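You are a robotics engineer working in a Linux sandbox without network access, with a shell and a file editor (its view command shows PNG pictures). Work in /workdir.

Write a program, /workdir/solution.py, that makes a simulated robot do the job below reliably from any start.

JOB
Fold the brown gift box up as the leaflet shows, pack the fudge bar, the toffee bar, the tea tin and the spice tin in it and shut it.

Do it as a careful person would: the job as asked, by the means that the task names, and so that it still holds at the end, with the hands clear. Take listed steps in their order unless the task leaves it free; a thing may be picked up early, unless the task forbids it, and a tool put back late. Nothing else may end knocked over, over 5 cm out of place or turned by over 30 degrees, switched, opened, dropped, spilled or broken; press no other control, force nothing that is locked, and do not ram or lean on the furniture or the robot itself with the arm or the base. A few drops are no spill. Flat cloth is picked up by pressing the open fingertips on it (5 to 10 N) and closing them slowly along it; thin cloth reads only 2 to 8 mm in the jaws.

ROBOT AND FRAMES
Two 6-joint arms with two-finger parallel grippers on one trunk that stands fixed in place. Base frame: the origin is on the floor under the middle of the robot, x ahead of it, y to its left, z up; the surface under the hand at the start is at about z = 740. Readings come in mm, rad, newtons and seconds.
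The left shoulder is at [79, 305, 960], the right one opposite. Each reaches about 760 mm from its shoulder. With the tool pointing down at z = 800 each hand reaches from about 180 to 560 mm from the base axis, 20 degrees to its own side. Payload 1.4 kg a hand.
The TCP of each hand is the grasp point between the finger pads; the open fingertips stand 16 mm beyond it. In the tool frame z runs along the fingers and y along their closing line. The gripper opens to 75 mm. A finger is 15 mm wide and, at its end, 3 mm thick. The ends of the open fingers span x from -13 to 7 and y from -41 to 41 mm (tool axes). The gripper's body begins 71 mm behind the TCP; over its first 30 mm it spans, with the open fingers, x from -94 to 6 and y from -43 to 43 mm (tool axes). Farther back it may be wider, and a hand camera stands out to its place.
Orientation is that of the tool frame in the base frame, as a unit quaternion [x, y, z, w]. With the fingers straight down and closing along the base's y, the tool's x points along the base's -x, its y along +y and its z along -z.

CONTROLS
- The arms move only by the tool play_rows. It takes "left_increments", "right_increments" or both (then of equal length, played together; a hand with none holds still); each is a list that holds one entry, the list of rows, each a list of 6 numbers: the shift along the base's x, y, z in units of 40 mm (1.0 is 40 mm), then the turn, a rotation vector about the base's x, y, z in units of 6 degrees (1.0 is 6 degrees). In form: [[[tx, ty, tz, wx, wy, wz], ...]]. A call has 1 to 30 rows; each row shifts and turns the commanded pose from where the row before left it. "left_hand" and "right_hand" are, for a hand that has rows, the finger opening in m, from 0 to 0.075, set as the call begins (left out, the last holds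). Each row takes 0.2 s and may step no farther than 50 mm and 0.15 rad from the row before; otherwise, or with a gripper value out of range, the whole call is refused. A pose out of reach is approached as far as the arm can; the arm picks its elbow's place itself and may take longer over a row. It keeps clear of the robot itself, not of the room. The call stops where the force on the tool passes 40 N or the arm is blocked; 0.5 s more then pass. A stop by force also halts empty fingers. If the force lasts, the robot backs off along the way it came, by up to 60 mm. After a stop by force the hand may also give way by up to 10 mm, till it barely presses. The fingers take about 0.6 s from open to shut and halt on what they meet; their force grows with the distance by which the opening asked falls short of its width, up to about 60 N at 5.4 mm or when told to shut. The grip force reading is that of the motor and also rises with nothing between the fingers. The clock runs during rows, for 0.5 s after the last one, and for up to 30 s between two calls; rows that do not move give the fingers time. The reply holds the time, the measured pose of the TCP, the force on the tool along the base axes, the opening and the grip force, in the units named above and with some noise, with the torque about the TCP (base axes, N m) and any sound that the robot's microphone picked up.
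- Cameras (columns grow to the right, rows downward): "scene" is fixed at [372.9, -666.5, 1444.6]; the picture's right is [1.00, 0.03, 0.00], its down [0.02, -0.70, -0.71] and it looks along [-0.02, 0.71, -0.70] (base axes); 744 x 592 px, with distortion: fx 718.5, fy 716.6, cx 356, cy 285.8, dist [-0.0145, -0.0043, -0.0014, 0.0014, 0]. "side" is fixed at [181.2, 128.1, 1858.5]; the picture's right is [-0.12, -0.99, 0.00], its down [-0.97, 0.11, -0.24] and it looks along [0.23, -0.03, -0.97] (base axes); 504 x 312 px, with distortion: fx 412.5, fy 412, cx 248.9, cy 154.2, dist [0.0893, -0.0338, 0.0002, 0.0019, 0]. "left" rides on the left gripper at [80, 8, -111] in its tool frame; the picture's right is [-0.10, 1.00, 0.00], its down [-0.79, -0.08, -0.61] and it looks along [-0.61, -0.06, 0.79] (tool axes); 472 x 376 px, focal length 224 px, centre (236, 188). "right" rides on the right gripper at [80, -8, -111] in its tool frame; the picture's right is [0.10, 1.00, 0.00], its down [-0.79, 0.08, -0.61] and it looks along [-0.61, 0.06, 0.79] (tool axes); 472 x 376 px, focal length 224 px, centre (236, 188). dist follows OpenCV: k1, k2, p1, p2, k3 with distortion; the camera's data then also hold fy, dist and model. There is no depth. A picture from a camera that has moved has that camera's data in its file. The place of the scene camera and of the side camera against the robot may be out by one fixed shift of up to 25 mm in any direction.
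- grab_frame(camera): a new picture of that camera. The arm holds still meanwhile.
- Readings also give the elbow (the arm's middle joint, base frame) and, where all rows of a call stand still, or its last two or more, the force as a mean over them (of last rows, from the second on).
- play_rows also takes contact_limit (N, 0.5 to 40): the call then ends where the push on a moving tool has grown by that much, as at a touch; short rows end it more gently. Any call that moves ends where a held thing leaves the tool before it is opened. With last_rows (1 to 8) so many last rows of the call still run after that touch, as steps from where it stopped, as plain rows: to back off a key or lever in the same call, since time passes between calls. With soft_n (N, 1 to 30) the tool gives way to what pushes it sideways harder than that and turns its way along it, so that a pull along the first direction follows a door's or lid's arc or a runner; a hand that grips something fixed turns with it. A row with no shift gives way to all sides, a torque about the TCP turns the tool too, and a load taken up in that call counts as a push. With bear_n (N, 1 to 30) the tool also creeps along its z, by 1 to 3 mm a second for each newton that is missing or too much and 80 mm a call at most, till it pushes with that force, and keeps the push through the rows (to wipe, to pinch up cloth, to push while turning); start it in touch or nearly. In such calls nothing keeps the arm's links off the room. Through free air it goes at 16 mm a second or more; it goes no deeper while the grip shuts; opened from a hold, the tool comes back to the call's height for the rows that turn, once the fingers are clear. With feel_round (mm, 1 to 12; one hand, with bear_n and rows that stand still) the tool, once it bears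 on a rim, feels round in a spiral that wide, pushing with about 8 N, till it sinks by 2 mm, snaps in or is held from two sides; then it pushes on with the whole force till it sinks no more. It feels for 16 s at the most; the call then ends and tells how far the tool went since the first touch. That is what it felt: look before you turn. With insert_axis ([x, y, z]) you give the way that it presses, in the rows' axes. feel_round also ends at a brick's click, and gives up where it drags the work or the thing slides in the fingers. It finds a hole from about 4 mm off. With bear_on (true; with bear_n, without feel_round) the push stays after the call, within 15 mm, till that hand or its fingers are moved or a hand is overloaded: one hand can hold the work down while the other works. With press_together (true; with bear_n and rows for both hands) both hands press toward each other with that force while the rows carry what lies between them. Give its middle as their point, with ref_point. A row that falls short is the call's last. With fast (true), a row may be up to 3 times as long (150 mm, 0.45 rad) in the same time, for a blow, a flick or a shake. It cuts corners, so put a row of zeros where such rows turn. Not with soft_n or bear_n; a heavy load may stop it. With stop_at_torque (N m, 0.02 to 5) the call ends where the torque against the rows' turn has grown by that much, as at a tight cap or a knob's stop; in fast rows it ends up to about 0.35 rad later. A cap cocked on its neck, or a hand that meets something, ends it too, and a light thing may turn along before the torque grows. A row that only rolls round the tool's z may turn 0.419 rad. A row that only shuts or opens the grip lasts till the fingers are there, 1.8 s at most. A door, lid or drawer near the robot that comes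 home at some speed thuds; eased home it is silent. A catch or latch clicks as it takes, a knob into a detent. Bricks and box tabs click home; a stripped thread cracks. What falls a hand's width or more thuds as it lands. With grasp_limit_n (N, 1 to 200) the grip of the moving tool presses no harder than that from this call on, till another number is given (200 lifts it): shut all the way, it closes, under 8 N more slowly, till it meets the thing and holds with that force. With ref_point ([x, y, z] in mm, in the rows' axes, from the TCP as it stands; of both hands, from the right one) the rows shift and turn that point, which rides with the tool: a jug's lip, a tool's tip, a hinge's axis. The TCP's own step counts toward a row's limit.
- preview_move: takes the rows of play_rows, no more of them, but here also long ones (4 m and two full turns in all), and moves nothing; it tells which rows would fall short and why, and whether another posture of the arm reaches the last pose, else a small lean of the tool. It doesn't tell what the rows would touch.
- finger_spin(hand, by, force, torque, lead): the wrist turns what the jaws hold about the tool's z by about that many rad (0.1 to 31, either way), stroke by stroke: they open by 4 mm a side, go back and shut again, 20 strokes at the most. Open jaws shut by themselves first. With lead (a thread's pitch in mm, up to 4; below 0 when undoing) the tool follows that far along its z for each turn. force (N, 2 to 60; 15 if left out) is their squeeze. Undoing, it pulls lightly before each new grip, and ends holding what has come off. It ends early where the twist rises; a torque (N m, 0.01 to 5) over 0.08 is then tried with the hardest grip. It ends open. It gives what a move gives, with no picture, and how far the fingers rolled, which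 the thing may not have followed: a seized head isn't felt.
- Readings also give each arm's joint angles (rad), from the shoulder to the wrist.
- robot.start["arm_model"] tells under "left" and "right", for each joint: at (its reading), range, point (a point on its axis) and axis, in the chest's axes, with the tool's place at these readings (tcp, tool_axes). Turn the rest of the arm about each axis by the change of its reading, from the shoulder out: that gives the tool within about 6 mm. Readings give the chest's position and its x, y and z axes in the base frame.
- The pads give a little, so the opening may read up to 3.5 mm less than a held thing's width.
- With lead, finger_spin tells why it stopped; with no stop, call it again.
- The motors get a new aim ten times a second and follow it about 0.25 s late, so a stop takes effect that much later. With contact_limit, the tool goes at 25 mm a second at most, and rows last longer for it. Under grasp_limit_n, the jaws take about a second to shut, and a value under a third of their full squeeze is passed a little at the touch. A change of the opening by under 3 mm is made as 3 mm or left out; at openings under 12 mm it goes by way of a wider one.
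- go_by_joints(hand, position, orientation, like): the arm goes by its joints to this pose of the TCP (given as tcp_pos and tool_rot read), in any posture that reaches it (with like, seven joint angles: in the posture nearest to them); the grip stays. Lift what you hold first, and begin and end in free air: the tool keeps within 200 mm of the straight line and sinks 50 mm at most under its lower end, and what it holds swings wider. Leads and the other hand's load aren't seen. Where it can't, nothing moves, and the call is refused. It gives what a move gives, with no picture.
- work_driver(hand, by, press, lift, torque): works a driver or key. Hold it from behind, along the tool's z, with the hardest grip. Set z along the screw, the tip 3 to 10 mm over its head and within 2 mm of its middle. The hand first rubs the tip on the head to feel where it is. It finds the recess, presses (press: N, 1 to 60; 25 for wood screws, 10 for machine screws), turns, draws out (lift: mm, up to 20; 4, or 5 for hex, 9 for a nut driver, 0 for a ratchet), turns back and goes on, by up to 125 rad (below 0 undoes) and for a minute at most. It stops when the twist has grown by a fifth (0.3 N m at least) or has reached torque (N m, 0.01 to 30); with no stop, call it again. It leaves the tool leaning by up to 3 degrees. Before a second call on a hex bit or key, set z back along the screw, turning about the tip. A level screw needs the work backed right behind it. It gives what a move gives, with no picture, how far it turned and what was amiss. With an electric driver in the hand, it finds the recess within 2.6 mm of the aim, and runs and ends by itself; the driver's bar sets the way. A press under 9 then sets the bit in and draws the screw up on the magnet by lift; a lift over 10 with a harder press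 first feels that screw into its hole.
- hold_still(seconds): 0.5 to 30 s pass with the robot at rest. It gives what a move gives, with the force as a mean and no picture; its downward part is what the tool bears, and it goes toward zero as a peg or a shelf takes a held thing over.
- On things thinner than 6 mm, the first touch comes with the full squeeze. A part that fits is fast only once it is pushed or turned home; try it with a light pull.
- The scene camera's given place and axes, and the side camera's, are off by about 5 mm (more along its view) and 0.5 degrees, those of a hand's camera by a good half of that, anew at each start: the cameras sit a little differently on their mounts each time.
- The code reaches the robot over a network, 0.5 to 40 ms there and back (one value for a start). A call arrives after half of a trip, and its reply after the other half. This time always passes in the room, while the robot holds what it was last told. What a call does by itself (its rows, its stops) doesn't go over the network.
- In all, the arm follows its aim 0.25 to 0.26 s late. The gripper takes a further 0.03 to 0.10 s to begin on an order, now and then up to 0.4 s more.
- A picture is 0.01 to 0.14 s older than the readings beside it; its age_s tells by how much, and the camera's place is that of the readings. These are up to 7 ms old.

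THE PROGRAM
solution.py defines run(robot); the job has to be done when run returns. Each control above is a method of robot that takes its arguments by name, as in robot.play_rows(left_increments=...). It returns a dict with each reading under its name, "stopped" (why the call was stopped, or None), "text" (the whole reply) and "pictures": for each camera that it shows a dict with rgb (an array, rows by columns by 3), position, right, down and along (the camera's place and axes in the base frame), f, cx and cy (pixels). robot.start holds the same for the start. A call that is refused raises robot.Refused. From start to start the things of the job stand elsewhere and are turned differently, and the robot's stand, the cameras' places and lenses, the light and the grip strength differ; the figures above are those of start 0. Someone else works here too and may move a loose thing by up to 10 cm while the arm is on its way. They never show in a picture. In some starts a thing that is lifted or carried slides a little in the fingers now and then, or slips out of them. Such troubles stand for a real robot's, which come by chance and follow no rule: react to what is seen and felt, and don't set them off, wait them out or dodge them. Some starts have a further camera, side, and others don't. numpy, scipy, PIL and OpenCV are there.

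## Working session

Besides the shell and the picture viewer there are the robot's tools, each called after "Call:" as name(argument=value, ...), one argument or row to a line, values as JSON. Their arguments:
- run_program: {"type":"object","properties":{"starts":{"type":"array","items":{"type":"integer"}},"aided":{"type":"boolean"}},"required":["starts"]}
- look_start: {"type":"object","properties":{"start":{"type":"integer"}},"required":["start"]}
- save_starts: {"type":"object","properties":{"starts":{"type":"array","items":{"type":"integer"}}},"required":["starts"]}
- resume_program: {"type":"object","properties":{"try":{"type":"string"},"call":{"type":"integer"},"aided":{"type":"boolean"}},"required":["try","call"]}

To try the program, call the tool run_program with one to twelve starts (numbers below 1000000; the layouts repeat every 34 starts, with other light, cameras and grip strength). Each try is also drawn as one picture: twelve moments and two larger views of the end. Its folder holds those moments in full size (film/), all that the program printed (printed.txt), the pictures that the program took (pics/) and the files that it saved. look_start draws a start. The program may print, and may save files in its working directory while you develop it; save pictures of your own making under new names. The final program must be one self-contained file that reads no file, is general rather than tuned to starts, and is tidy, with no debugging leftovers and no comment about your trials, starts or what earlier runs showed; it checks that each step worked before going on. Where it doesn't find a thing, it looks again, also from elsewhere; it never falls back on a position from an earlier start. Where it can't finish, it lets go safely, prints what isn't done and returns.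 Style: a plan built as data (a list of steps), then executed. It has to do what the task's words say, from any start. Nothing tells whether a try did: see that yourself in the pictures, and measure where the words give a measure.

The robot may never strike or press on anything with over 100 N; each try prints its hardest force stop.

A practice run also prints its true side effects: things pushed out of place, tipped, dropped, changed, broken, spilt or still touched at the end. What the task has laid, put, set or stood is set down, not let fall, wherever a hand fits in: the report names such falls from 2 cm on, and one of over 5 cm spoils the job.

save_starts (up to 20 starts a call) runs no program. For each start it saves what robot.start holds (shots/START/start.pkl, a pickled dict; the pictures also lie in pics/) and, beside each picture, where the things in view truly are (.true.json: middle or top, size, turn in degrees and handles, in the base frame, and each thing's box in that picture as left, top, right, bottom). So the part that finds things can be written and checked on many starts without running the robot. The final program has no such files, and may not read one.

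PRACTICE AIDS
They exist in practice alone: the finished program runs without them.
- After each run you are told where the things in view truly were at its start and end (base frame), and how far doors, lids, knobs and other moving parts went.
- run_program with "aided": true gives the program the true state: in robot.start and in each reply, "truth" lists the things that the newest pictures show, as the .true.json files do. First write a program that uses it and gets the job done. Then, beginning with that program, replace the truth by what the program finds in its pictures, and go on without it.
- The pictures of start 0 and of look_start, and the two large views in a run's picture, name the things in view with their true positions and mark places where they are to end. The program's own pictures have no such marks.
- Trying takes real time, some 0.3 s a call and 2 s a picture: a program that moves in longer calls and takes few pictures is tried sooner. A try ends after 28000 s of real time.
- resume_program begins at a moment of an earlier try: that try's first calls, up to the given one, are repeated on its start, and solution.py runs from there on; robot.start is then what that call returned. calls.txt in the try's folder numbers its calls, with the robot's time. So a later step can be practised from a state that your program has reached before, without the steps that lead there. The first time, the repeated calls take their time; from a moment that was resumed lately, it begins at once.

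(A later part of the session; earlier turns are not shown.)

```bash
cd /workdir && cat src/a_base.py
```

```text
"""Folds the gift box, packs the four sweets into it and shuts it. Lengths are in mm, angles in degrees."""
from collections import namedtuple
from contextlib import suppress
from itertools import product

import cv2
import numpy as np
from scipy.ndimage import gaussian_filter1d, map_coordinates, maximum_filter1d
from scipy.optimize import least_squares
from scipy.spatial.transform import Rotation

TABLE = 740.0
CARD = 2.7
UP = np.array([0.0, 0.0, 1.0])


class Trouble(Exception):
    """A step did not go as planned."""


def require(condition, complaint):
    if not condition:
        raise Trouble(complaint)


# ---------------------------------------------------------------- geometry

def sin(angle):
    return np.sin(np.radians(angle))


def cos(angle):
    return np.cos(np.radians(angle))


def norm(vector):
    return np.linalg.norm(vector, axis=-1)


def unit(vector):
    vector = np.asarray(vector, float)
    return vector / (norm(vector)[..., None] + 1e-12)


def heading(vector):
    return np.degrees(np.arctan2(vector[1], vector[0]))


def turn(axis, angle):
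    return Rotation.from_rotvec(unit(axis) * np.radians(angle)).as_matrix()


def frame(rotation=np.eye(3), origin=(0, 0, 0)):
    matrix = np.eye(4)
    matrix[:3, :3], matrix[:3, 3] = rotation, origin
    return matrix


def on_table(x, y, yaw):
    return frame(turn(UP, yaw), (x, y, TABLE))


def twist(values):
    return frame(Rotation.from_rotvec(np.radians(values[3:])).as_matrix(), values[:3])


def inverse(matrix):
    return frame(matrix[:3, :3].T, -matrix[:3, :3].T @ matrix[:3, 3])


def place(matrix, points):
    return np.asarray(points, float) @ matrix[:3, :3].T + matrix[:3, 3]


def place_each(matrices, points):
    return np.einsum('nij,nj->ni', matrices[:, :3, :3], points) + matrices[:, :3, 3]


def gap(first, second):
    """The shift and the rotation vector (rad) that lead from one pose to another."""
    return second[:3, 3] - first[:3, 3], Rotation.from_matrix(second[:3, :3] @ first[:3, :3].T).as_rotvec()


def between(first, second, share):
    shift, spin = gap(first, second)
    return frame(Rotation.from_rotvec(spin * share).as_matrix() @ first[:3, :3], first[:3, 3] + shift * share)


# ---------------------------------------------------------------- arms

TIP = np.array([-1.0, 0.0, 16.0])
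JOINTS = [0, 1, 3, 4, 5, 6]
STIFFNESS = np.array([80.0, 85.0, 85.0, 15.0, 11.0, 11.0]) * 1000      # N mm / rad
FRICTION_LAG = np.radians([0.25, 0.75, 0.55, 0.5, 0.5, 0.4])
SAG = np.radians([0.06, 0.06, 0.09, 0.6, 0.4, 0.4]) / 1000                  # rad / N mm
LINK_WEIGHTS = 9.81 * np.array([1.2, 1.0, 0.45, 0.4, 0.7])

Way = namedtuple('Way', 'pose wrench', defaults=[np.zeros(6)])


def way(site, point, tilt=0, lean=0, shift=0, force=(0, 0, 0), force_shift=0):
    """A pose of the fingertips, and the force they are to give, in a site's axes.

    The jaws close along the site's x and the camera stands toward its y. A tilt points the fingers toward x,
    a lean brings the wrist toward y. The middle of the jaws lies by shift beside the point, the force by force_shift.
    """
    axes = site[:3, :3]
    z = axes @ (cos(lean) * sin(tilt), -sin(lean), -cos(lean) * cos(tilt))
    x = axes @ (sin(lean) * sin(tilt), cos(lean), -sin(lean) * cos(tilt))
    across = axes @ (cos(tilt), 0, sin(tilt))
    rotation = np.stack([x, np.cross(z, x), z], 1)
    push = axes @ np.asarray(force, float)
    lever = rotation @ TIP + across * (force_shift - shift)
    return Way(frame(rotation, place(site, point) + across * shift - rotation @ TIP), np.r_[push, np.cross(lever, push)])


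class Arm:
    """One soft arm: its kinematics, the error of its readings, and the commands that give a pose and a force."""

    def __init__(self, name, start):
        model, chest = start['arm_model'][name], np.array(start['chest position'])
        self.name, self.side = name, 1 if name == 'left' else -1
        self.zero = np.array(model['at'])[JOINTS]
        self.limits = np.array(model['range'])[JOINTS].T
        self.points = np.array(model['point'])[JOINTS] + chest
        self.axes = unit(np.array(model['axis'])[JOINTS])
        self.tool = frame(Rotation.from_matrix(np.array(model['tool_axes']).T).as_matrix(), model['tcp'] + chest)
        self.base = np.array([*self.points[0, :2], TABLE])
        self.offsets, self.shift, self.bias = np.zeros(6), np.zeros(3), np.zeros(6)
        self.mount, self.sent = np.eye(4), None
        self.take(start)
        self.restart()

    def chain(self, joints):
        matrix, axes, points = np.eye(4), [], []
        turns = Rotation.from_rotvec(self.axes * (joints - self.zero)[:, None]).as_matrix()
        for axis, point, rotation in zip(self.axes, self.points, turns):
            axes.append(matrix[:3, :3] @ axis)
            points.append(place(matrix, point))
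            matrix = matrix @ frame(rotation, point - rotation @ point)
        return matrix @ self.tool, np.array(axes), np.array(points)

    def jacobian(self, joints):
        pose, axes, points = self.chain(joints)
        return pose, np.vstack([np.cross(axes, pose[:3, 3] - points).T, axes.T])

    def solve(self, pose, joints=None):
        """The joint angles that give a pose, regardless of their limits, or None."""
        if joints is None:
            joints = np.array([-np.radians(heading(pose[:3, 3] - self.base)), 0.6, 1.4, 0.8, 1.57, 0.0])
        weights = np.array([1, 1, 1, 200, 200, 200.0])
        for _ in range(30):
            reached, jacobian = self.jacobian(joints)
            error = np.concatenate(gap(reached, pose)) * weights
            if norm(error) < 0.02:
                break
            jacobian = jacobian * weights[:, None]
            step = np.linalg.solve(jacobian.T @ jacobian + 20 * np.eye(6), jacobian.T @ error)
            joints = joints + step * min(1, 0.4 / abs(step).max())
        return joints if norm(error) < 0.5 else None

    def flex(self, joints):
        """How far the links stand off their motors."""
        pose, axes, points = self.chain(joints)
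        centres = np.array([*(points[1:4] + points[2:5]) / 2, points[5], place(pose, (-35, 0, -85))])
        levers = [LINK_WEIGHTS[max(j - 1, 0):] @ (centres[max(j - 1, 0):] - points[j]) for j in range(6)]
        return self.offsets - SAG * np.cross(axes, levers)[:, 2]

    def true_pose(self, joints, torques=0):
        return frame(origin=self.shift) @ self.chain(joints + self.flex(joints) - SAG * torques)[0]

    def take(self, reply):
        self.read = frame(Rotation.from_quat(reply[self.name + '_tool_rot']).as_matrix(), reply[self.name + '_tcp_pos'])
        joints = np.array(reply[self.name + '_joint angles'])[JOINTS]
        exact = self.solve(self.read, joints)
        self.joints = joints if exact is None else exact
        self.width = reply[self.name + '_width']
        self.torques = np.zeros(6) if self.sent is None else STIFFNESS * (self.sent - self.joints)
        self.pose = self.true_pose(self.joints, self.torques)

    def restart(self):
        """Plans on from where the arm stands."""
        self.pose = self.true_pose(self.joints)
        self.goal, self.command, self.aim, self.sense = Way(self.pose), self.read, self.joints, np.zeros(6)

    def trim(self):
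        """In free air: learns by how much the joints tend to fall short of their aim."""
        self.bias = self.bias + 0.2 * np.clip(self.aim - self.joints, -0.015, 0.015)

    def tip(self, site):
        return place(inverse(site) @ self.pose, TIP)

    def posture(self, goal, near=None):
        """The motor angles at a goal and how far beyond them they have to be sent; None if it is out of reach."""
        links = self.solve(frame(origin=-self.shift) @ goal.pose, near)
        if links is None:
            return None
        torques = self.jacobian(links)[1].T @ goal.wrench
        return links - self.flex(links) + SAG * torques, torques / STIFFNESS

    def room(self, joints, opening=75):
        """The least margin of a posture: degrees to a joint limit, or half the mm to the robot's chest."""
        body = [(x, y, z) for x in (-94, 6) for y in (-43, 43) for z in (-62, -95)]
        body += [(x, sign * (opening / 2 + y), z) for x, y, z in ((0, 3, 16), (6, 26, -44), (-90, 26, -48)) for sign in (-1, 1)]
        balls = np.array([(*p, 0) for p in body] + [(-44, 0, -130, 32), (-44, 0, -190, 35), (80, 8 * self.side, -111, 25)])
        x, _, z = place(self.chain(joints)[0], balls[:, :3]).T
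        chest = np.hypot(np.maximum(x - 150, 0), np.maximum(abs(z - 822) - 30, 0)) - balls[:, 3] - 15
        return min(np.degrees(np.minimum(joints - self.limits[0], self.limits[1] - joints)).min(), chest.min() / 2)

    def margin(self, goals, opening=75):
        """The least margin along some goals; below zero if one is out of reach."""
        least, near = np.inf, None
        for goal in goals:
            posture = self.posture(goal, near)
            if posture is None:
                return -100
            near = posture[0]
            least = min(least, self.room(near, opening), self.room(near + posture[1], opening))
        return least

    def around(self, pose):
        """A pose and more and more distant stand-ins for it, toward and away from the arm's base."""
        inward = unit((self.base - pose[:3, 3]) * (1, 1, 0))
        return [Way(frame(origin=inward * back) @ pose) for back in sorted(range(200, -100, -10), key=abs)]

    def nearest(self, goal):
        """The goal nearest to one in free air that is within reach."""
        return next((each for each in self.around(goal.pose) if self.margin([each]) > 2.5), goal)

    def aloft(self, pose, height, near):
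        """A posture over a pose, with the fingertips at least at a height over the table. The wrist may pitch."""
        for goal in self.around(frame(origin=UP * max(0, TABLE + height - place(pose, TIP)[2])) @ pose):
            posture = self.posture(goal, near)
            if posture:
                joints = np.clip(posture[0], self.limits[0] + 0.06, self.limits[1] - 0.06)
                if (abs(joints - posture[0]) < (0.05, 0.05, 0.02, 0.6, 0.05, 0.2)).all() and self.room(joints) > 1:
                    return joints
        raise Trouble(f'the {self.name} hand cannot reach')

    def advance(self, goal):
        """The row that takes the arm on to a goal close by."""
        posture = self.posture(goal, self.aim)
        require(posture and (abs(posture[0] - np.clip(posture[0], *self.limits)) < 0.03).all(), f'the {self.name} hand cannot reach')
        joints, load = posture
        self.sense = np.clip(self.sense + (joints - self.aim) / np.radians(0.15), -1, 1)
        sent = np.clip(joints + load + self.sense * FRICTION_LAG + self.bias, self.limits[0] + 0.02, self.limits[1] - 0.02)
        command = self.chain(sent)[0]
        shift, spin = gap(self.command, command)
        self.goal, self.command, self.aim, self.sent = goal, command, joints, joints + load
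        return np.r_[shift / 40, np.degrees(spin) / 6]


class Hands:
    """Plays paths on the robot."""

    def __init__(self, robot):
        self.robot, self.reply = robot, robot.start
        self.arms = [Arm(name, robot.start) for name in ('left', 'right')]

    def take(self, reply):
        self.reply = reply
        for arm in self.arms:
            arm.take(reply)

    def move(self, arm, goals=(), grip=None, step=20, swing=5, rest=0, **options):
        """Goes through the goals in straight lines, by at most step mm and swing degrees a row."""
        before, rows = (arm.goal, arm.command, arm.aim, arm.sense), []
        try:
            for goal in [goals] if isinstance(goals, Way) else goals:
                last = arm.goal
                shift, spin = gap(last.pose, goal.pose)
                change = goal.wrench - last.wrench
                count = int(np.ceil(max(norm(shift) / step, np.degrees(norm(spin)) / swing, norm(change[:3]) / 9, 0.1) - 0.02))
                for share in np.arange(1, count + 1) / count:
                    row = arm.advance(Way(between(last.pose, goal.pose, share), last.wrench + change * share))
                    parts = int(max(norm(row[:3]) / 1.22, norm(row[3:]) / 1.4)) + 1
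                    rows += [(row / parts).tolist()] * parts
        except Trouble:
            arm.goal, arm.command, arm.aim, arm.sense = before
            raise
        rows += [[0.0] * 6] * max(rest, not rows)
        if grip is not None:
            options = {arm.name + '_hand': min(grip, 75) / 1000, 'grasp_limit_n': 200, **options}
        for first in range(0, len(rows), 30):
            self.take(self.robot.play_rows(**{arm.name + '_increments': [rows[first:first + 30]]}, **options))
            if self.reply['stopped'] or 'out of reach' in self.reply['text']:
                for each in self.arms:
                    self.recover(each)
                raise Trouble(f'the {arm.name} hand was held up')

    def recover(self, arm):
        """Makes the robot's commanded pose known again after a move that fell short."""
        here = arm.read
        try:
            self.take(self.robot.go_by_joints(hand=arm.name, position=here[:3, 3].tolist(),
                                              orientation=Rotation.from_matrix(here[:3, :3]).as_quat().tolist()))
        except self.robot.Refused:
            pass
        arm.restart()
        arm.command = here

    def travel(self, arm, goal, height=100, grip=None):
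        """Rises to a height over the table, swings over by the joints and comes down to a goal in free air."""
        ends = arm.aloft(arm.goal.pose, height, arm.aim), arm.aloft(goal.pose, height, None)
        if arm.goal.wrench.any():
            self.move(arm, Way(arm.goal.pose))
        count = int(abs(ends[1] - ends[0]).max() / 0.35) + 2
        path = [Way(arm.true_pose(joints)) for joints in np.linspace(*ends, count)]
        if grip is not None and abs(grip - arm.width) > 4 and arm.goal.pose[2, 3] < TABLE + 80:
            self.move(arm, path.pop(0), step=38, swing=7.5)
        self.move(arm, [*path, goal], grip=grip, step=38, swing=7.5)
        if arm.width < 1 or arm.width > 72:
            arm.trim()
```

```bash
cd /workdir && cat src/b_see.py src/c_look.py
```

```text
# ---------------------------------------------------------------- the box and the sweets

Panel = namedtuple('Panel', 'parent crease out outline')
Sweet = namedtuple('Sweet', 'size round hues saturation')


def both_ways(*half):
    return [*half, *[(-x, y) for x, y in reversed(half)]]


def cut_blank():
    """The panels of the flat blank. Its axes: x across from the near to the far side, y from the front toward the lid."""
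    panels = {
        'floor': Panel(None, (0, 0), (0, 1), both_ways((84, -79.1), (84, 79.1))),
        'front wall': Panel('floor', (0, -79.1), (0, -1), both_ways((84, -130.1), (84, -79.1))),
        'wall top': Panel('front wall', (0, -130.1), (0, -1), both_ways((81, -136.8), (81, -130.1))),
        'inner wall': Panel('wall top', (0, -136.8), (0, -1),
                            both_ways((28, -185.5), (29.5, -188.3), (61.5, -188.3), (63, -185.5), (79, -185.5), (81, -136.8))),
        'back wall': Panel('floor', (0, 79.1), (0, 1), both_ways((84, 79.1), (84, 130.1))),
        'lid': Panel('back wall', (0, 130.1), (0, 1), both_ways((79.5, 130.1), (79.5, 278.2))),
        'flap': Panel('lid', (0, 278.2), (0, 1), both_ways((74, 278.2), (63, 320))),
    }
    side = [(84, -75.8), (135.4, -75.8), (135.4, 75.8), (84, 75.8)]
    ear = [(86, 75.8), (133, 75.8), (133, 114), (122, 133.5), (86, 133.5)]
    wing = [(79.5, 135), (86, 137), (96, 143), (105, 152), (114, 165), (122, 182), (122, 254), (79.5, 270)]
    for where, x in (('near', -1), ('far', 1)):
        panels[where + ' side'] = Panel('floor', (84 * x, 0), (x, 0), np.multiply(side, (x, 1)))
        panels[where + ' wing'] = Panel('lid', (79.5 * x, 0), (x, 0), np.multiply(wing, (x, 1)))
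        for end, y in (('front', -1), ('back', 1)):
            panels[f'{where} {end} ear'] = Panel(where + ' side', (0, 75.8 * y), (0, y), np.multiply(ear, (x, y)))
    return panels


PANELS = cut_blank()
SWEETS = {
    'fudge bar': Sweet((44, 62, 22), False, (30, 55), 0.62),
    'toffee bar': Sweet((44, 62, 22), False, (-15, 17), 0.5),
    'tea tin': Sweet((51, 51, 23), True, (70, 170), 0.25),
    'spice tin': Sweet((51, 51, 23), True, (200, 245), 0.31),
}


def panel_poses(angles):
    poses = {None: frame(origin=UP * CARD / 2)}
    for name, panel in PANELS.items():
        rotation, pivot = turn((panel.out[1], -panel.out[0], 0), angles[name]), np.array([*panel.crease, 0])
        poses[name] = poses[panel.parent] @ frame(rotation, pivot - rotation @ pivot)
    return np.array([poses[name] for name in PANELS])


def sample_rims():
    """Points along the edges of all panels, the edges' directions there, and the panels' numbers."""
    samples = []
    for number, panel in enumerate(PANELS.values()):
        corners = np.pad(np.array(panel.outline, float), ((0, 0), (0, 1)))
        for first, second in zip(corners, np.roll(corners, 1, 0)):
            count = int(norm(second - first) / 4.5)
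            samples += [(first + (second - first) * (k + 0.5) / count, unit(second - first), number) for k in range(count)]
    return [np.array(column) for column in zip(*samples)]


RIM, RIM_WAY, RIM_PANEL = sample_rims()


# ---------------------------------------------------------------- seeing

Match = namedtuple('Match', 'box angles camera spread seen missed')
Sighting = namedtuple('Sighting', 'site misfit')
FOCUS = frame(origin=(0, 0, 180))


class Picture:
    def __init__(self, data):
        self.rgb = data['rgb']
        self.focal, self.middle = np.array([data['f'], data.get('fy', data['f'])]), np.array([data['cx'], data['cy']]) - 0.5
        self.distortion = data.get('dist', np.zeros(5))
        axes = np.stack([data['right'], data['down'], data['along']], 1)
        self.given = self.pose = frame(Rotation.from_matrix(axes).as_matrix(), data['position'])
        self.play = (15, 0.5)
        smooth = cv2.GaussianBlur(self.rgb.astype(np.float32), (0, 0), 0.7)
        self.hue, self.saturation, self.value = cv2.cvtColor(smooth, cv2.COLOR_RGB2HSV).transpose(2, 0, 1)
        red, green, blue = np.log(smooth + 4).transpose(2, 0, 1)
        self.cardness, self.warmth = 2.6 * green - 1.6 * red - blue, red - blue

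    def pixels(self, points):
        """Where points in the camera's axes are shown."""
        x, y = (points[..., k] / np.maximum(points[..., 2], 10) for k in (0, 1))
        (k1, k2, p1, p2, k3), r = self.distortion, np.minimum(x * x + y * y, 1)
        gain = 1 + r * (k1 + r * (k2 + r * k3)) + 2 * (p1 * y + p2 * x)
        return np.stack([x * gain + p2 * r, y * gain + p1 * r], -1) * self.focal + self.middle

    def project(self, points):
        return self.pixels(place(inverse(self.pose), points))

    def shows(self, pixels, border=4):
        return ((pixels > border) & (pixels < np.array(self.rgb.shape[1::-1]) - 1 - border)).all(-1)

    def cast(self, points, height=0):
        """Where the lines of sight through points meet a level over the table."""
        eye = self.pose[:3, 3]
        return eye + (points - eye) * (eye[2] - TABLE - height) / np.maximum(eye[2] - points[..., 2:], 1)


def read_at(layer, pixels, order=1):
    return map_coordinates(layer, [pixels[..., 1], pixels[..., 0]], order=order, mode='nearest')


def silhouette(shape, poses, to_pixels):
    mask = np.zeros(shape, np.uint8)
    for pose, panel in zip(poses, PANELS.values()):
        for height in (-CARD / 2, 0, CARD / 2):
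            corners = to_pixels(place(pose, [(*corner, height) for corner in panel.outline]))
            cv2.fillPoly(mask, [np.round(corners * 8).astype(np.int32)], 1, shift=3)
    return mask


def search_box(picture, box, angles, turns, radius):
    """The best place for the box within a radius, by the contrast along its outline."""
    cell, half = 4, 100
    count = half + int(radius / cell)
    grid = np.stack(np.meshgrid(*[np.arange(-count, count + 1) * cell] * 2, [0]), -1)[:, :, 0] + box[:3, 3]
    pixels = picture.project(grid)
    usable = (picture.shows(pixels) & (read_at(picture.warmth, pixels) > 0.2)).astype(np.float32)
    values = read_at(cv2.GaussianBlur(picture.cardness, (0, 0), 1), pixels)
    level = np.median(values[usable > 0]) if usable.any() else 0
    values = np.clip(values - level, -0.12, 0.12) * usable
    values -= cv2.GaussianBlur(values, (0, 0), 5) / (cv2.GaussianBlur(usable, (0, 0), 5) + 1e-3) * usable
    found, poses = [], panel_poses(angles)
    for angle in turns:
        turned = frame(turn(UP, angle) @ box[:3, :3], box[:3, 3])
        mask = silhouette((2 * half + 1,) * 2, turned @ poses, lambda points: (picture.cast(points) - box[:3, 3])[:, :2] / cell + half)
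        _, score, _, spot = cv2.minMaxLoc(cv2.matchTemplate(values, mask.astype(np.float32), cv2.TM_CCORR))
        found.append((frame(origin=(*(np.array(spot) + half - count) * cell, 0)) @ turned, score))
    return max(found, key=lambda entry: entry[1])[0]


def trace_outline(picture, poses, reach):
    """Follows the expected outline and finds the true edge within reach pixels of it.

    Gives the samples' points and panels, the outward normals in the picture, and how far out the edge is (nan if unseen).
    """
    mask = silhouette(picture.cardness.shape, poses, picture.pixels)
    middle, ahead, above = (picture.pixels(place_each(poses[RIM_PANEL], RIM + step)) for step in (0, RIM_WAY, UP))
    along = unit(ahead - middle)
    normal, depth = along[:, ::-1] * (1, -1), norm(above - middle)[:, None] * CARD / 2 + 2
    normal *= np.where(read_at(mask, middle + normal * depth, 0), -1, 1)[:, None]
    points = RIM + np.sign(((above - middle) * normal).sum(1))[:, None] * UP * CARD / 2
    spots = picture.pixels(place_each(poses[RIM_PANEL], points))
    covered = np.array([read_at(mask, spots + normal * k, 0) for k in (-6, -3, 2, 4, 7)]).T
    keep = picture.shows(spots, 6) & (covered == (1, 1, 0, 0, 0)).all(1)
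    points, panels, spots, normal, along = (column[keep] for column in (points, RIM_PANEL, spots, normal, along))
    steps = np.arange(-reach - 6, reach + 7)
    strips = spots[:, None, None] + normal[:, None, None] * steps[:, None, None] + along[:, None, None] * np.arange(-2, 3)[:, None]
    profile, warmth = read_at(picture.cardness, strips).mean(2), read_at(picture.warmth, strips).mean(2)
    usual = np.percentile(warmth, 75) if keep.any() else 0
    foreign = maximum_filter1d((warmth < max(usual - 0.3, 0.15)) | (warmth > usual + 0.45), 7, axis=1)[:, 6:-6]
    blur = 3 if reach > 10 else 1.6
    drop = -gaussian_filter1d(profile, blur, order=1, axis=1)[:, 6:-6] * blur * 2.5
    peaks = (drop[:, 1:-1] >= drop[:, :-2]) & (drop[:, 1:-1] > drop[:, 2:]) & (drop[:, 1:-1] > 0.025) & ~foreign[:, 1:-1]
    best = (peaks * np.minimum(drop[:, 1:-1], 0.09) * (1 - 0.4 * (steps[7:-7] / reach) ** 2)).argmax(1) + 1
    before, top, after = (drop[np.arange(len(best)), best + k] for k in (-1, 0, 1))
    offset = np.where(peaks.any(1), best - reach + 0.5 * (before - after) / np.minimum(before - 2 * top + after, -1e-9), np.nan)
    keep = peaks.any(1) & (abs(offset) < 2) | ~foreign[:, reach] | peaks.any(1) & (reach > 10)
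    return points[keep], panels[keep], normal[keep], offset[keep]


def match_box(pictures, box, angles, loose=(), box_play=(30, 10), reaches=(20, 14, 9, 6, 4)):
    """Fits the box's place, the angles of the loose panels and the cameras' poses to the outline in some pictures."""
    play = np.concatenate([box_play[:1], box_play, [15] * len(loose), *[np.repeat(p.play, 3) for p in pictures]]) + 1e-3
    values, shared = np.zeros(len(play)), 3 + len(loose)

    def state(values, number=0):
        moved = frame(turn(UP, values[2]) @ box[:3, :3], box[:3, 3] + (*values[:2], 0))
        bent = {**angles, **{name: angles[name] + more for name, more in zip(loose, values[3:])}}
        camera = pictures[number].pose @ FOCUS @ twist(values[shared + 6 * number:][:6]) @ inverse(FOCUS)
        return moved, bent, camera, inverse(camera) @ moved @ panel_poses(bent)

    def measure(number, reach):
        picture, own = pictures[number], np.r_[:shared, shared + 6 * number + np.arange(6)]
        points, panels, normal, offset = trace_outline(picture, state(values, number)[3], reach)
        shown = [(picture.pixels(place_each(state(values + step, number)[3][panels], points)) * normal).sum(1)
                 for step in (0, *np.eye(len(play))[own] / 10)]
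        return (shown[1:] - shown[0]).T @ np.eye(len(play))[own] * 10, offset

    for reach in reaches:
        slopes, offset = map(np.concatenate, zip(*(measure(number, reach) for number in range(len(pictures)))))
        found, offset, change = np.isfinite(offset), np.nan_to_num(offset), np.zeros(len(play))
        for scale in np.geomspace(reach / 2, max(reach / 8, 0.7), 6):
            weights = found / (1 + ((offset - slopes @ change) / scale) ** 2) / (4 * scale) ** 2
            sharpness = slopes.T @ (slopes * weights[:, None]) + np.diag(play ** -2)
            change = np.linalg.solve(sharpness, slopes.T @ (weights * offset) - values / play ** 2)
        values = values + change
    good = found & (abs(offset - slopes @ change) < 1.8)
    return Match(*state(values)[:3], np.linalg.inv(sharpness), good.sum(), (~good).sum())


def merit(match):
    return match.seen - match.missed


def corners_of(sweet):
    turns = np.arange(0, 360, 15)
    plan = np.c_[cos(turns), sin(turns)] if sweet.round else np.array(list(product((-1, 1), repeat=2)))
    return np.array([(x / 2, y / 2, z) for x, y in plan for z in (0, 1)]) * sweet.size


def patches_of(picture, sweet):
    """The outlines of the patches of a sweet's colour, for several limits of saturation."""
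    tinted = ((picture.hue - sweet.hues[0]) % 360 < np.ptp(sweet.hues)) & (picture.value > 20)
    for limit in sweet.saturation + np.linspace(-0.1, 0.1, 5):
        mask = cv2.morphologyEx(np.uint8(tinted & (picture.saturation > limit)), cv2.MORPH_CLOSE, np.ones((3, 3)))
        yield from (outline[:, 0] for outline in cv2.findContours(mask, cv2.RETR_LIST, cv2.CHAIN_APPROX_NONE)[0] if len(outline) > 40)


def sight_sweet(picture, sweet):
    """The sites of the patches that have a sweet's colour and shape; one without the white label has to fit closely."""
    turns, corners, found = np.arange(0, 360, 10), corners_of(sweet), []
    ways, label = np.array([cos(turns), sin(turns)]), list(product(range(-12, 13, 4), range(-12, 13, 4), sweet.size[2:]))
    pale = picture.value * (1 - picture.saturation)
    for outline in patches_of(picture, sweet):
        ray = picture.pose[:3, :3] @ (*(outline.mean(0) - picture.middle) / picture.focal, 1)
        depth = (picture.pose[2, 3] - TABLE - 12) / max(-ray[2], 0.01)
        spot, scale, extent = picture.pose[:3, 3] + ray * depth, depth / picture.focal[0], (outline @ ways).max(0) + 0.3
        if not (140 < spot[0] < 820 and abs(spot[1]) < 720 and 35 < np.ptp(outline, 0).max() * scale < 120):
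            continue

        def errors(values):
            return ((picture.project(place(on_table(*values), corners)) @ ways).max(0) - extent) * scale

        fits = [least_squares(errors, (*spot[:2], yaw), loss='soft_l1', max_nfev=15) for yaw in (10, 70, 130)[2 * sweet.round:]]
        best = min(fits, key=lambda fit: fit.cost)
        top = picture.project(place(on_table(*best.x), label))
        white = (read_at(picture.saturation, top) < 0.33) & (read_at(pale, top) > 1.5 * np.percentile(read_at(pale, outline), 40))
        found.append(Sighting(on_table(*best.x), abs(best.fun).mean() + 6 * (white.mean() < 0.4)))
    return sorted((sighting for sighting in found if sighting.misfit < 7.5), key=lambda sighting: sighting.misfit)


# ---------------------------------------------------------------- looking

FLAT = dict.fromkeys(PANELS, 0.0)
CALIBRATION_VIEWS = [(15, 0, 0, 230), (15, 25, -50, 230), (40, 20, -90, 220), (20, -20, -70, 230),
                     (45, -15, 0, 230), (20, -25, 60, 220), (40, 0, 95, 230), (20, 20, 60, 200)]
LOOKOUTS = [(330, 450, 10), (330, 170, 10), (320, 130, -12), (320, 380, -12), (430, 330, 25)]


def is_sound(match):
    return match.seen > max(35, match.missed)


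def line_up(picture, box):
    """Corrects a camera's pose by the flat blank in its picture."""
    picture.pose = box @ inverse(search_box(picture, box, FLAT, range(-12, 13, 3), 80)) @ picture.pose


def fit_arm(arm, views):
    """Sets an arm's joint offsets, base shift and camera mount so that they explain its camera's matched poses."""
    weights = np.repeat([0.05, 0.05, 0.2, 1, 0.1], 3)
    play = np.diag(np.repeat([0.8, 0.25], 3) ** 2)
    terms = [(inverse(match.camera @ FOCUS), joints + arm.flex(joints) - arm.offsets, on_tool,
              np.linalg.inv(np.linalg.cholesky(match.spread[3:, 3:] / 4 + play))) for match, joints, on_tool in views]

    def errors(values):
        parts = [values * weights]
        for to_camera, links, on_tool, whiten in terms:
            camera = frame(origin=values[12:]) @ arm.chain(links + np.radians(values[:6]))[0] @ on_tool @ twist(values[6:12])
            shift, spin = gap(np.eye(4), to_camera @ camera @ FOCUS)
            parts.append(whiten @ np.r_[shift, np.degrees(spin)])
        return np.concatenate(parts)

    fit = least_squares(errors, np.zeros(15), loss='soft_l1', ftol=1e-4)
    arm.offsets, arm.mount, arm.shift = np.radians(fit.x[:6]), twist(fit.x[6:12]), fit.x[12:]
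    return np.median(abs(fit.fun[15:]))


class Looking:
    """Finds and follows the box and the sweets."""

    def picture(self, arm=None):
        """A new picture by an arm's camera, or else by the scene camera."""
        camera = arm.name if arm else 'scene'
        picture = Picture(self.robot.grab_frame(camera=camera)['pictures'][camera])
        if arm:
            picture.pose = arm.pose @ inverse(arm.read) @ picture.given @ arm.mount
        if self.scene is not None:
            picture.pose, picture.play = (picture.pose, (0.7, 0.25)) if arm else (self.scene, (2.5, 0.1))
        return picture

    def pictures_around(self, arms):
        """Pictures of the whole table, one by one, from more and more places."""
        yield self.picture()
        for arm in arms:
            self.park(self.other(arm))
            for x, y, lean in LOOKOUTS:
                self.hands.travel(arm, arm.nearest(way(on_table(x, arm.side * y, 90), (0, 0, 195), lean=lean)), 195, grip=0)
                yield self.picture(arm)
            self.park(arm)

    def find_blank(self):
        self.scene = None
        self.park(*self.hands.arms)
        for picture in self.pictures_around(self.hands.arms):
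            places = (search_box(picture, on_table(450, y, 0), FLAT, range(0, 360, 5), 170) for y in (-170, 0, 170))
            match = max((match_box([picture], box, FLAT, reaches=(9, 6, 4, 4)) for box in places), key=merit)
            if match.seen > max(70, 1.5 * match.missed):
                self.mirror = np.sign(match.box[1, 1])
                self.box = match.box @ np.diag([self.mirror, 1, 1, 1])
                return
        raise Trouble('the flat box is not in sight')

    def circle_blank(self, arm):
        """Pictures of the blank from many postures, each with the joint angles and the camera's given place on the tool."""
        middle = min(place(self.box, [(0, y, 0) for y in range(-40, 130, 20)]), key=lambda point: abs(norm(point - arm.base) - 430))
        outward, shots = turn(UP, heading(middle - arm.base)), []
        for out, aside, spin, distance in CALIBRATION_VIEWS:
            z = unit((sin(out) / cos(out), sin(aside) / cos(aside), -1))
            y = unit(np.cross(z, (-1, 0, 0)))
            rotation = outward @ np.stack([np.cross(y, z), y, z], 1) @ turn(UP, spin)
            spot = middle - rotation @ (80 - distance * sin(15), 0, distance * cos(15) - 111)
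            goal = Way(frame(rotation, (*spot[:2], max(spot[2], TABLE + 90))))
            if arm.margin([goal]) > 1:
                self.hands.travel(arm, goal, 70, grip=0)
                picture = self.picture(arm)
                line_up(picture, self.box)
                shots.append((picture, arm.joints, inverse(arm.read) @ picture.given))
        self.park(arm)
        return shots

    def calibrate(self):
        """Finds the flat blank and uses it as a gauge for the errors of the arms' readings and of the cameras' poses."""
        self.find_blank()
        self.park(*self.hands.arms)
        before, misfits = self.picture(), {}
        shots = {arm: self.circle_blank(arm) for arm in self.hands.arms}
        for play in (15, 4), (6, 1.5), (5, 1.5):
            for arm in self.hands.arms:
                views = []
                for picture, joints, on_tool in shots[arm]:
                    picture.play = play
                    if arm in misfits:
                        picture.pose = arm.true_pose(joints) @ on_tool @ arm.mount
                    views.append((match_box([picture], self.box, FLAT, box_play=(0, 0)), joints, on_tool))
                views = [view for view in views if is_sound(view[0])]
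                require(len(views) > 3, f'the {arm.name} camera does not make out the blank')
                misfits[arm] = fit_arm(arm, views)
            common = np.mean([arm.shift for arm in self.hands.arms], 0) * (1, 1, 0)
            self.box = frame(origin=-common) @ self.box
            for arm in self.hands.arms:
                arm.shift = arm.shift - common
                arm.pose, arm.goal = arm.true_pose(arm.joints), Way(arm.true_pose(arm.aim))
        line_up(before, self.box)
        first, after = match_box([before], self.box, FLAT, box_play=(0, 0), reaches=(9, 6, 4, 4)), self.picture()
        after.pose, after.play = first.camera, (0, 0)
        again = match_box([after], self.box, FLAT, box_play=(0, 0), reaches=(4,))
        require(max(misfits.values()) < 1.5 and again.seen > 0.7 * first.seen - 10, 'the views of the blank do not agree')
        self.scene = first.camera if is_sound(first) else before.given

    def look(self, arm, guesses=()):
        """Updates the box's place from an arm's camera and the scene camera.

        Each guess is a list of ways in which some panels may be bent; the one that fits best is taken and refined.
        """
        pictures = [self.picture(arm), self.picture()]
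        match = match_box(pictures, self.box, self.angles)
        if match.seen < 2 * match.missed + 20:
            places = [search_box(picture, self.box, self.angles, range(-40, 41, 5), 140) for picture in pictures]
            match = max([match] + [match_box(pictures, box, self.angles) for box in places], key=merit)
        for bends in guesses:
            match = max((match_box(pictures, match.box, {**match.angles, **bend}, list(bend), (3, 1), (14, 9, 6, 4))
                         for bend in bends), key=merit)
        require(is_sound(match), 'the box does not look as it should')
        self.box, self.angles = match.box, match.angles

    def inspect(self, hand, y, guesses=()):
        """Looks down on the box from over its middle line, where raised panels stand out against the table."""
        arm = self.arm(hand)
        self.park(self.other(arm))
        self.hands.travel(arm, arm.nearest(way(self.site((0, y), (1, 0), (0, ENDS[hand])), (0, 0, 110))), 100, grip=0)
        self.look(arm, guesses)

    def spot_sweets(self, picture, names):
        """Notes where a picture shows some sweets; gives those that it does not show."""
        sightings = {name: sight_sweet(picture, SWEETS[name]) for name in names}
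        self.sweets.update({name: found[0].site for name, found in sightings.items() if found})
        return [name for name in names if not sightings[name]]

    def find_sweets(self, names=SWEETS):
        known = [self.sweets[name][1, 3] for name in names if name in self.sweets]
        for picture in self.pictures_around(sorted(self.hands.arms, key=lambda arm: -arm.side * sum(known))):
            names = self.spot_sweets(picture, names)
            if not names:
                return
        raise Trouble(f'the {names[0]} is not in sight')
```

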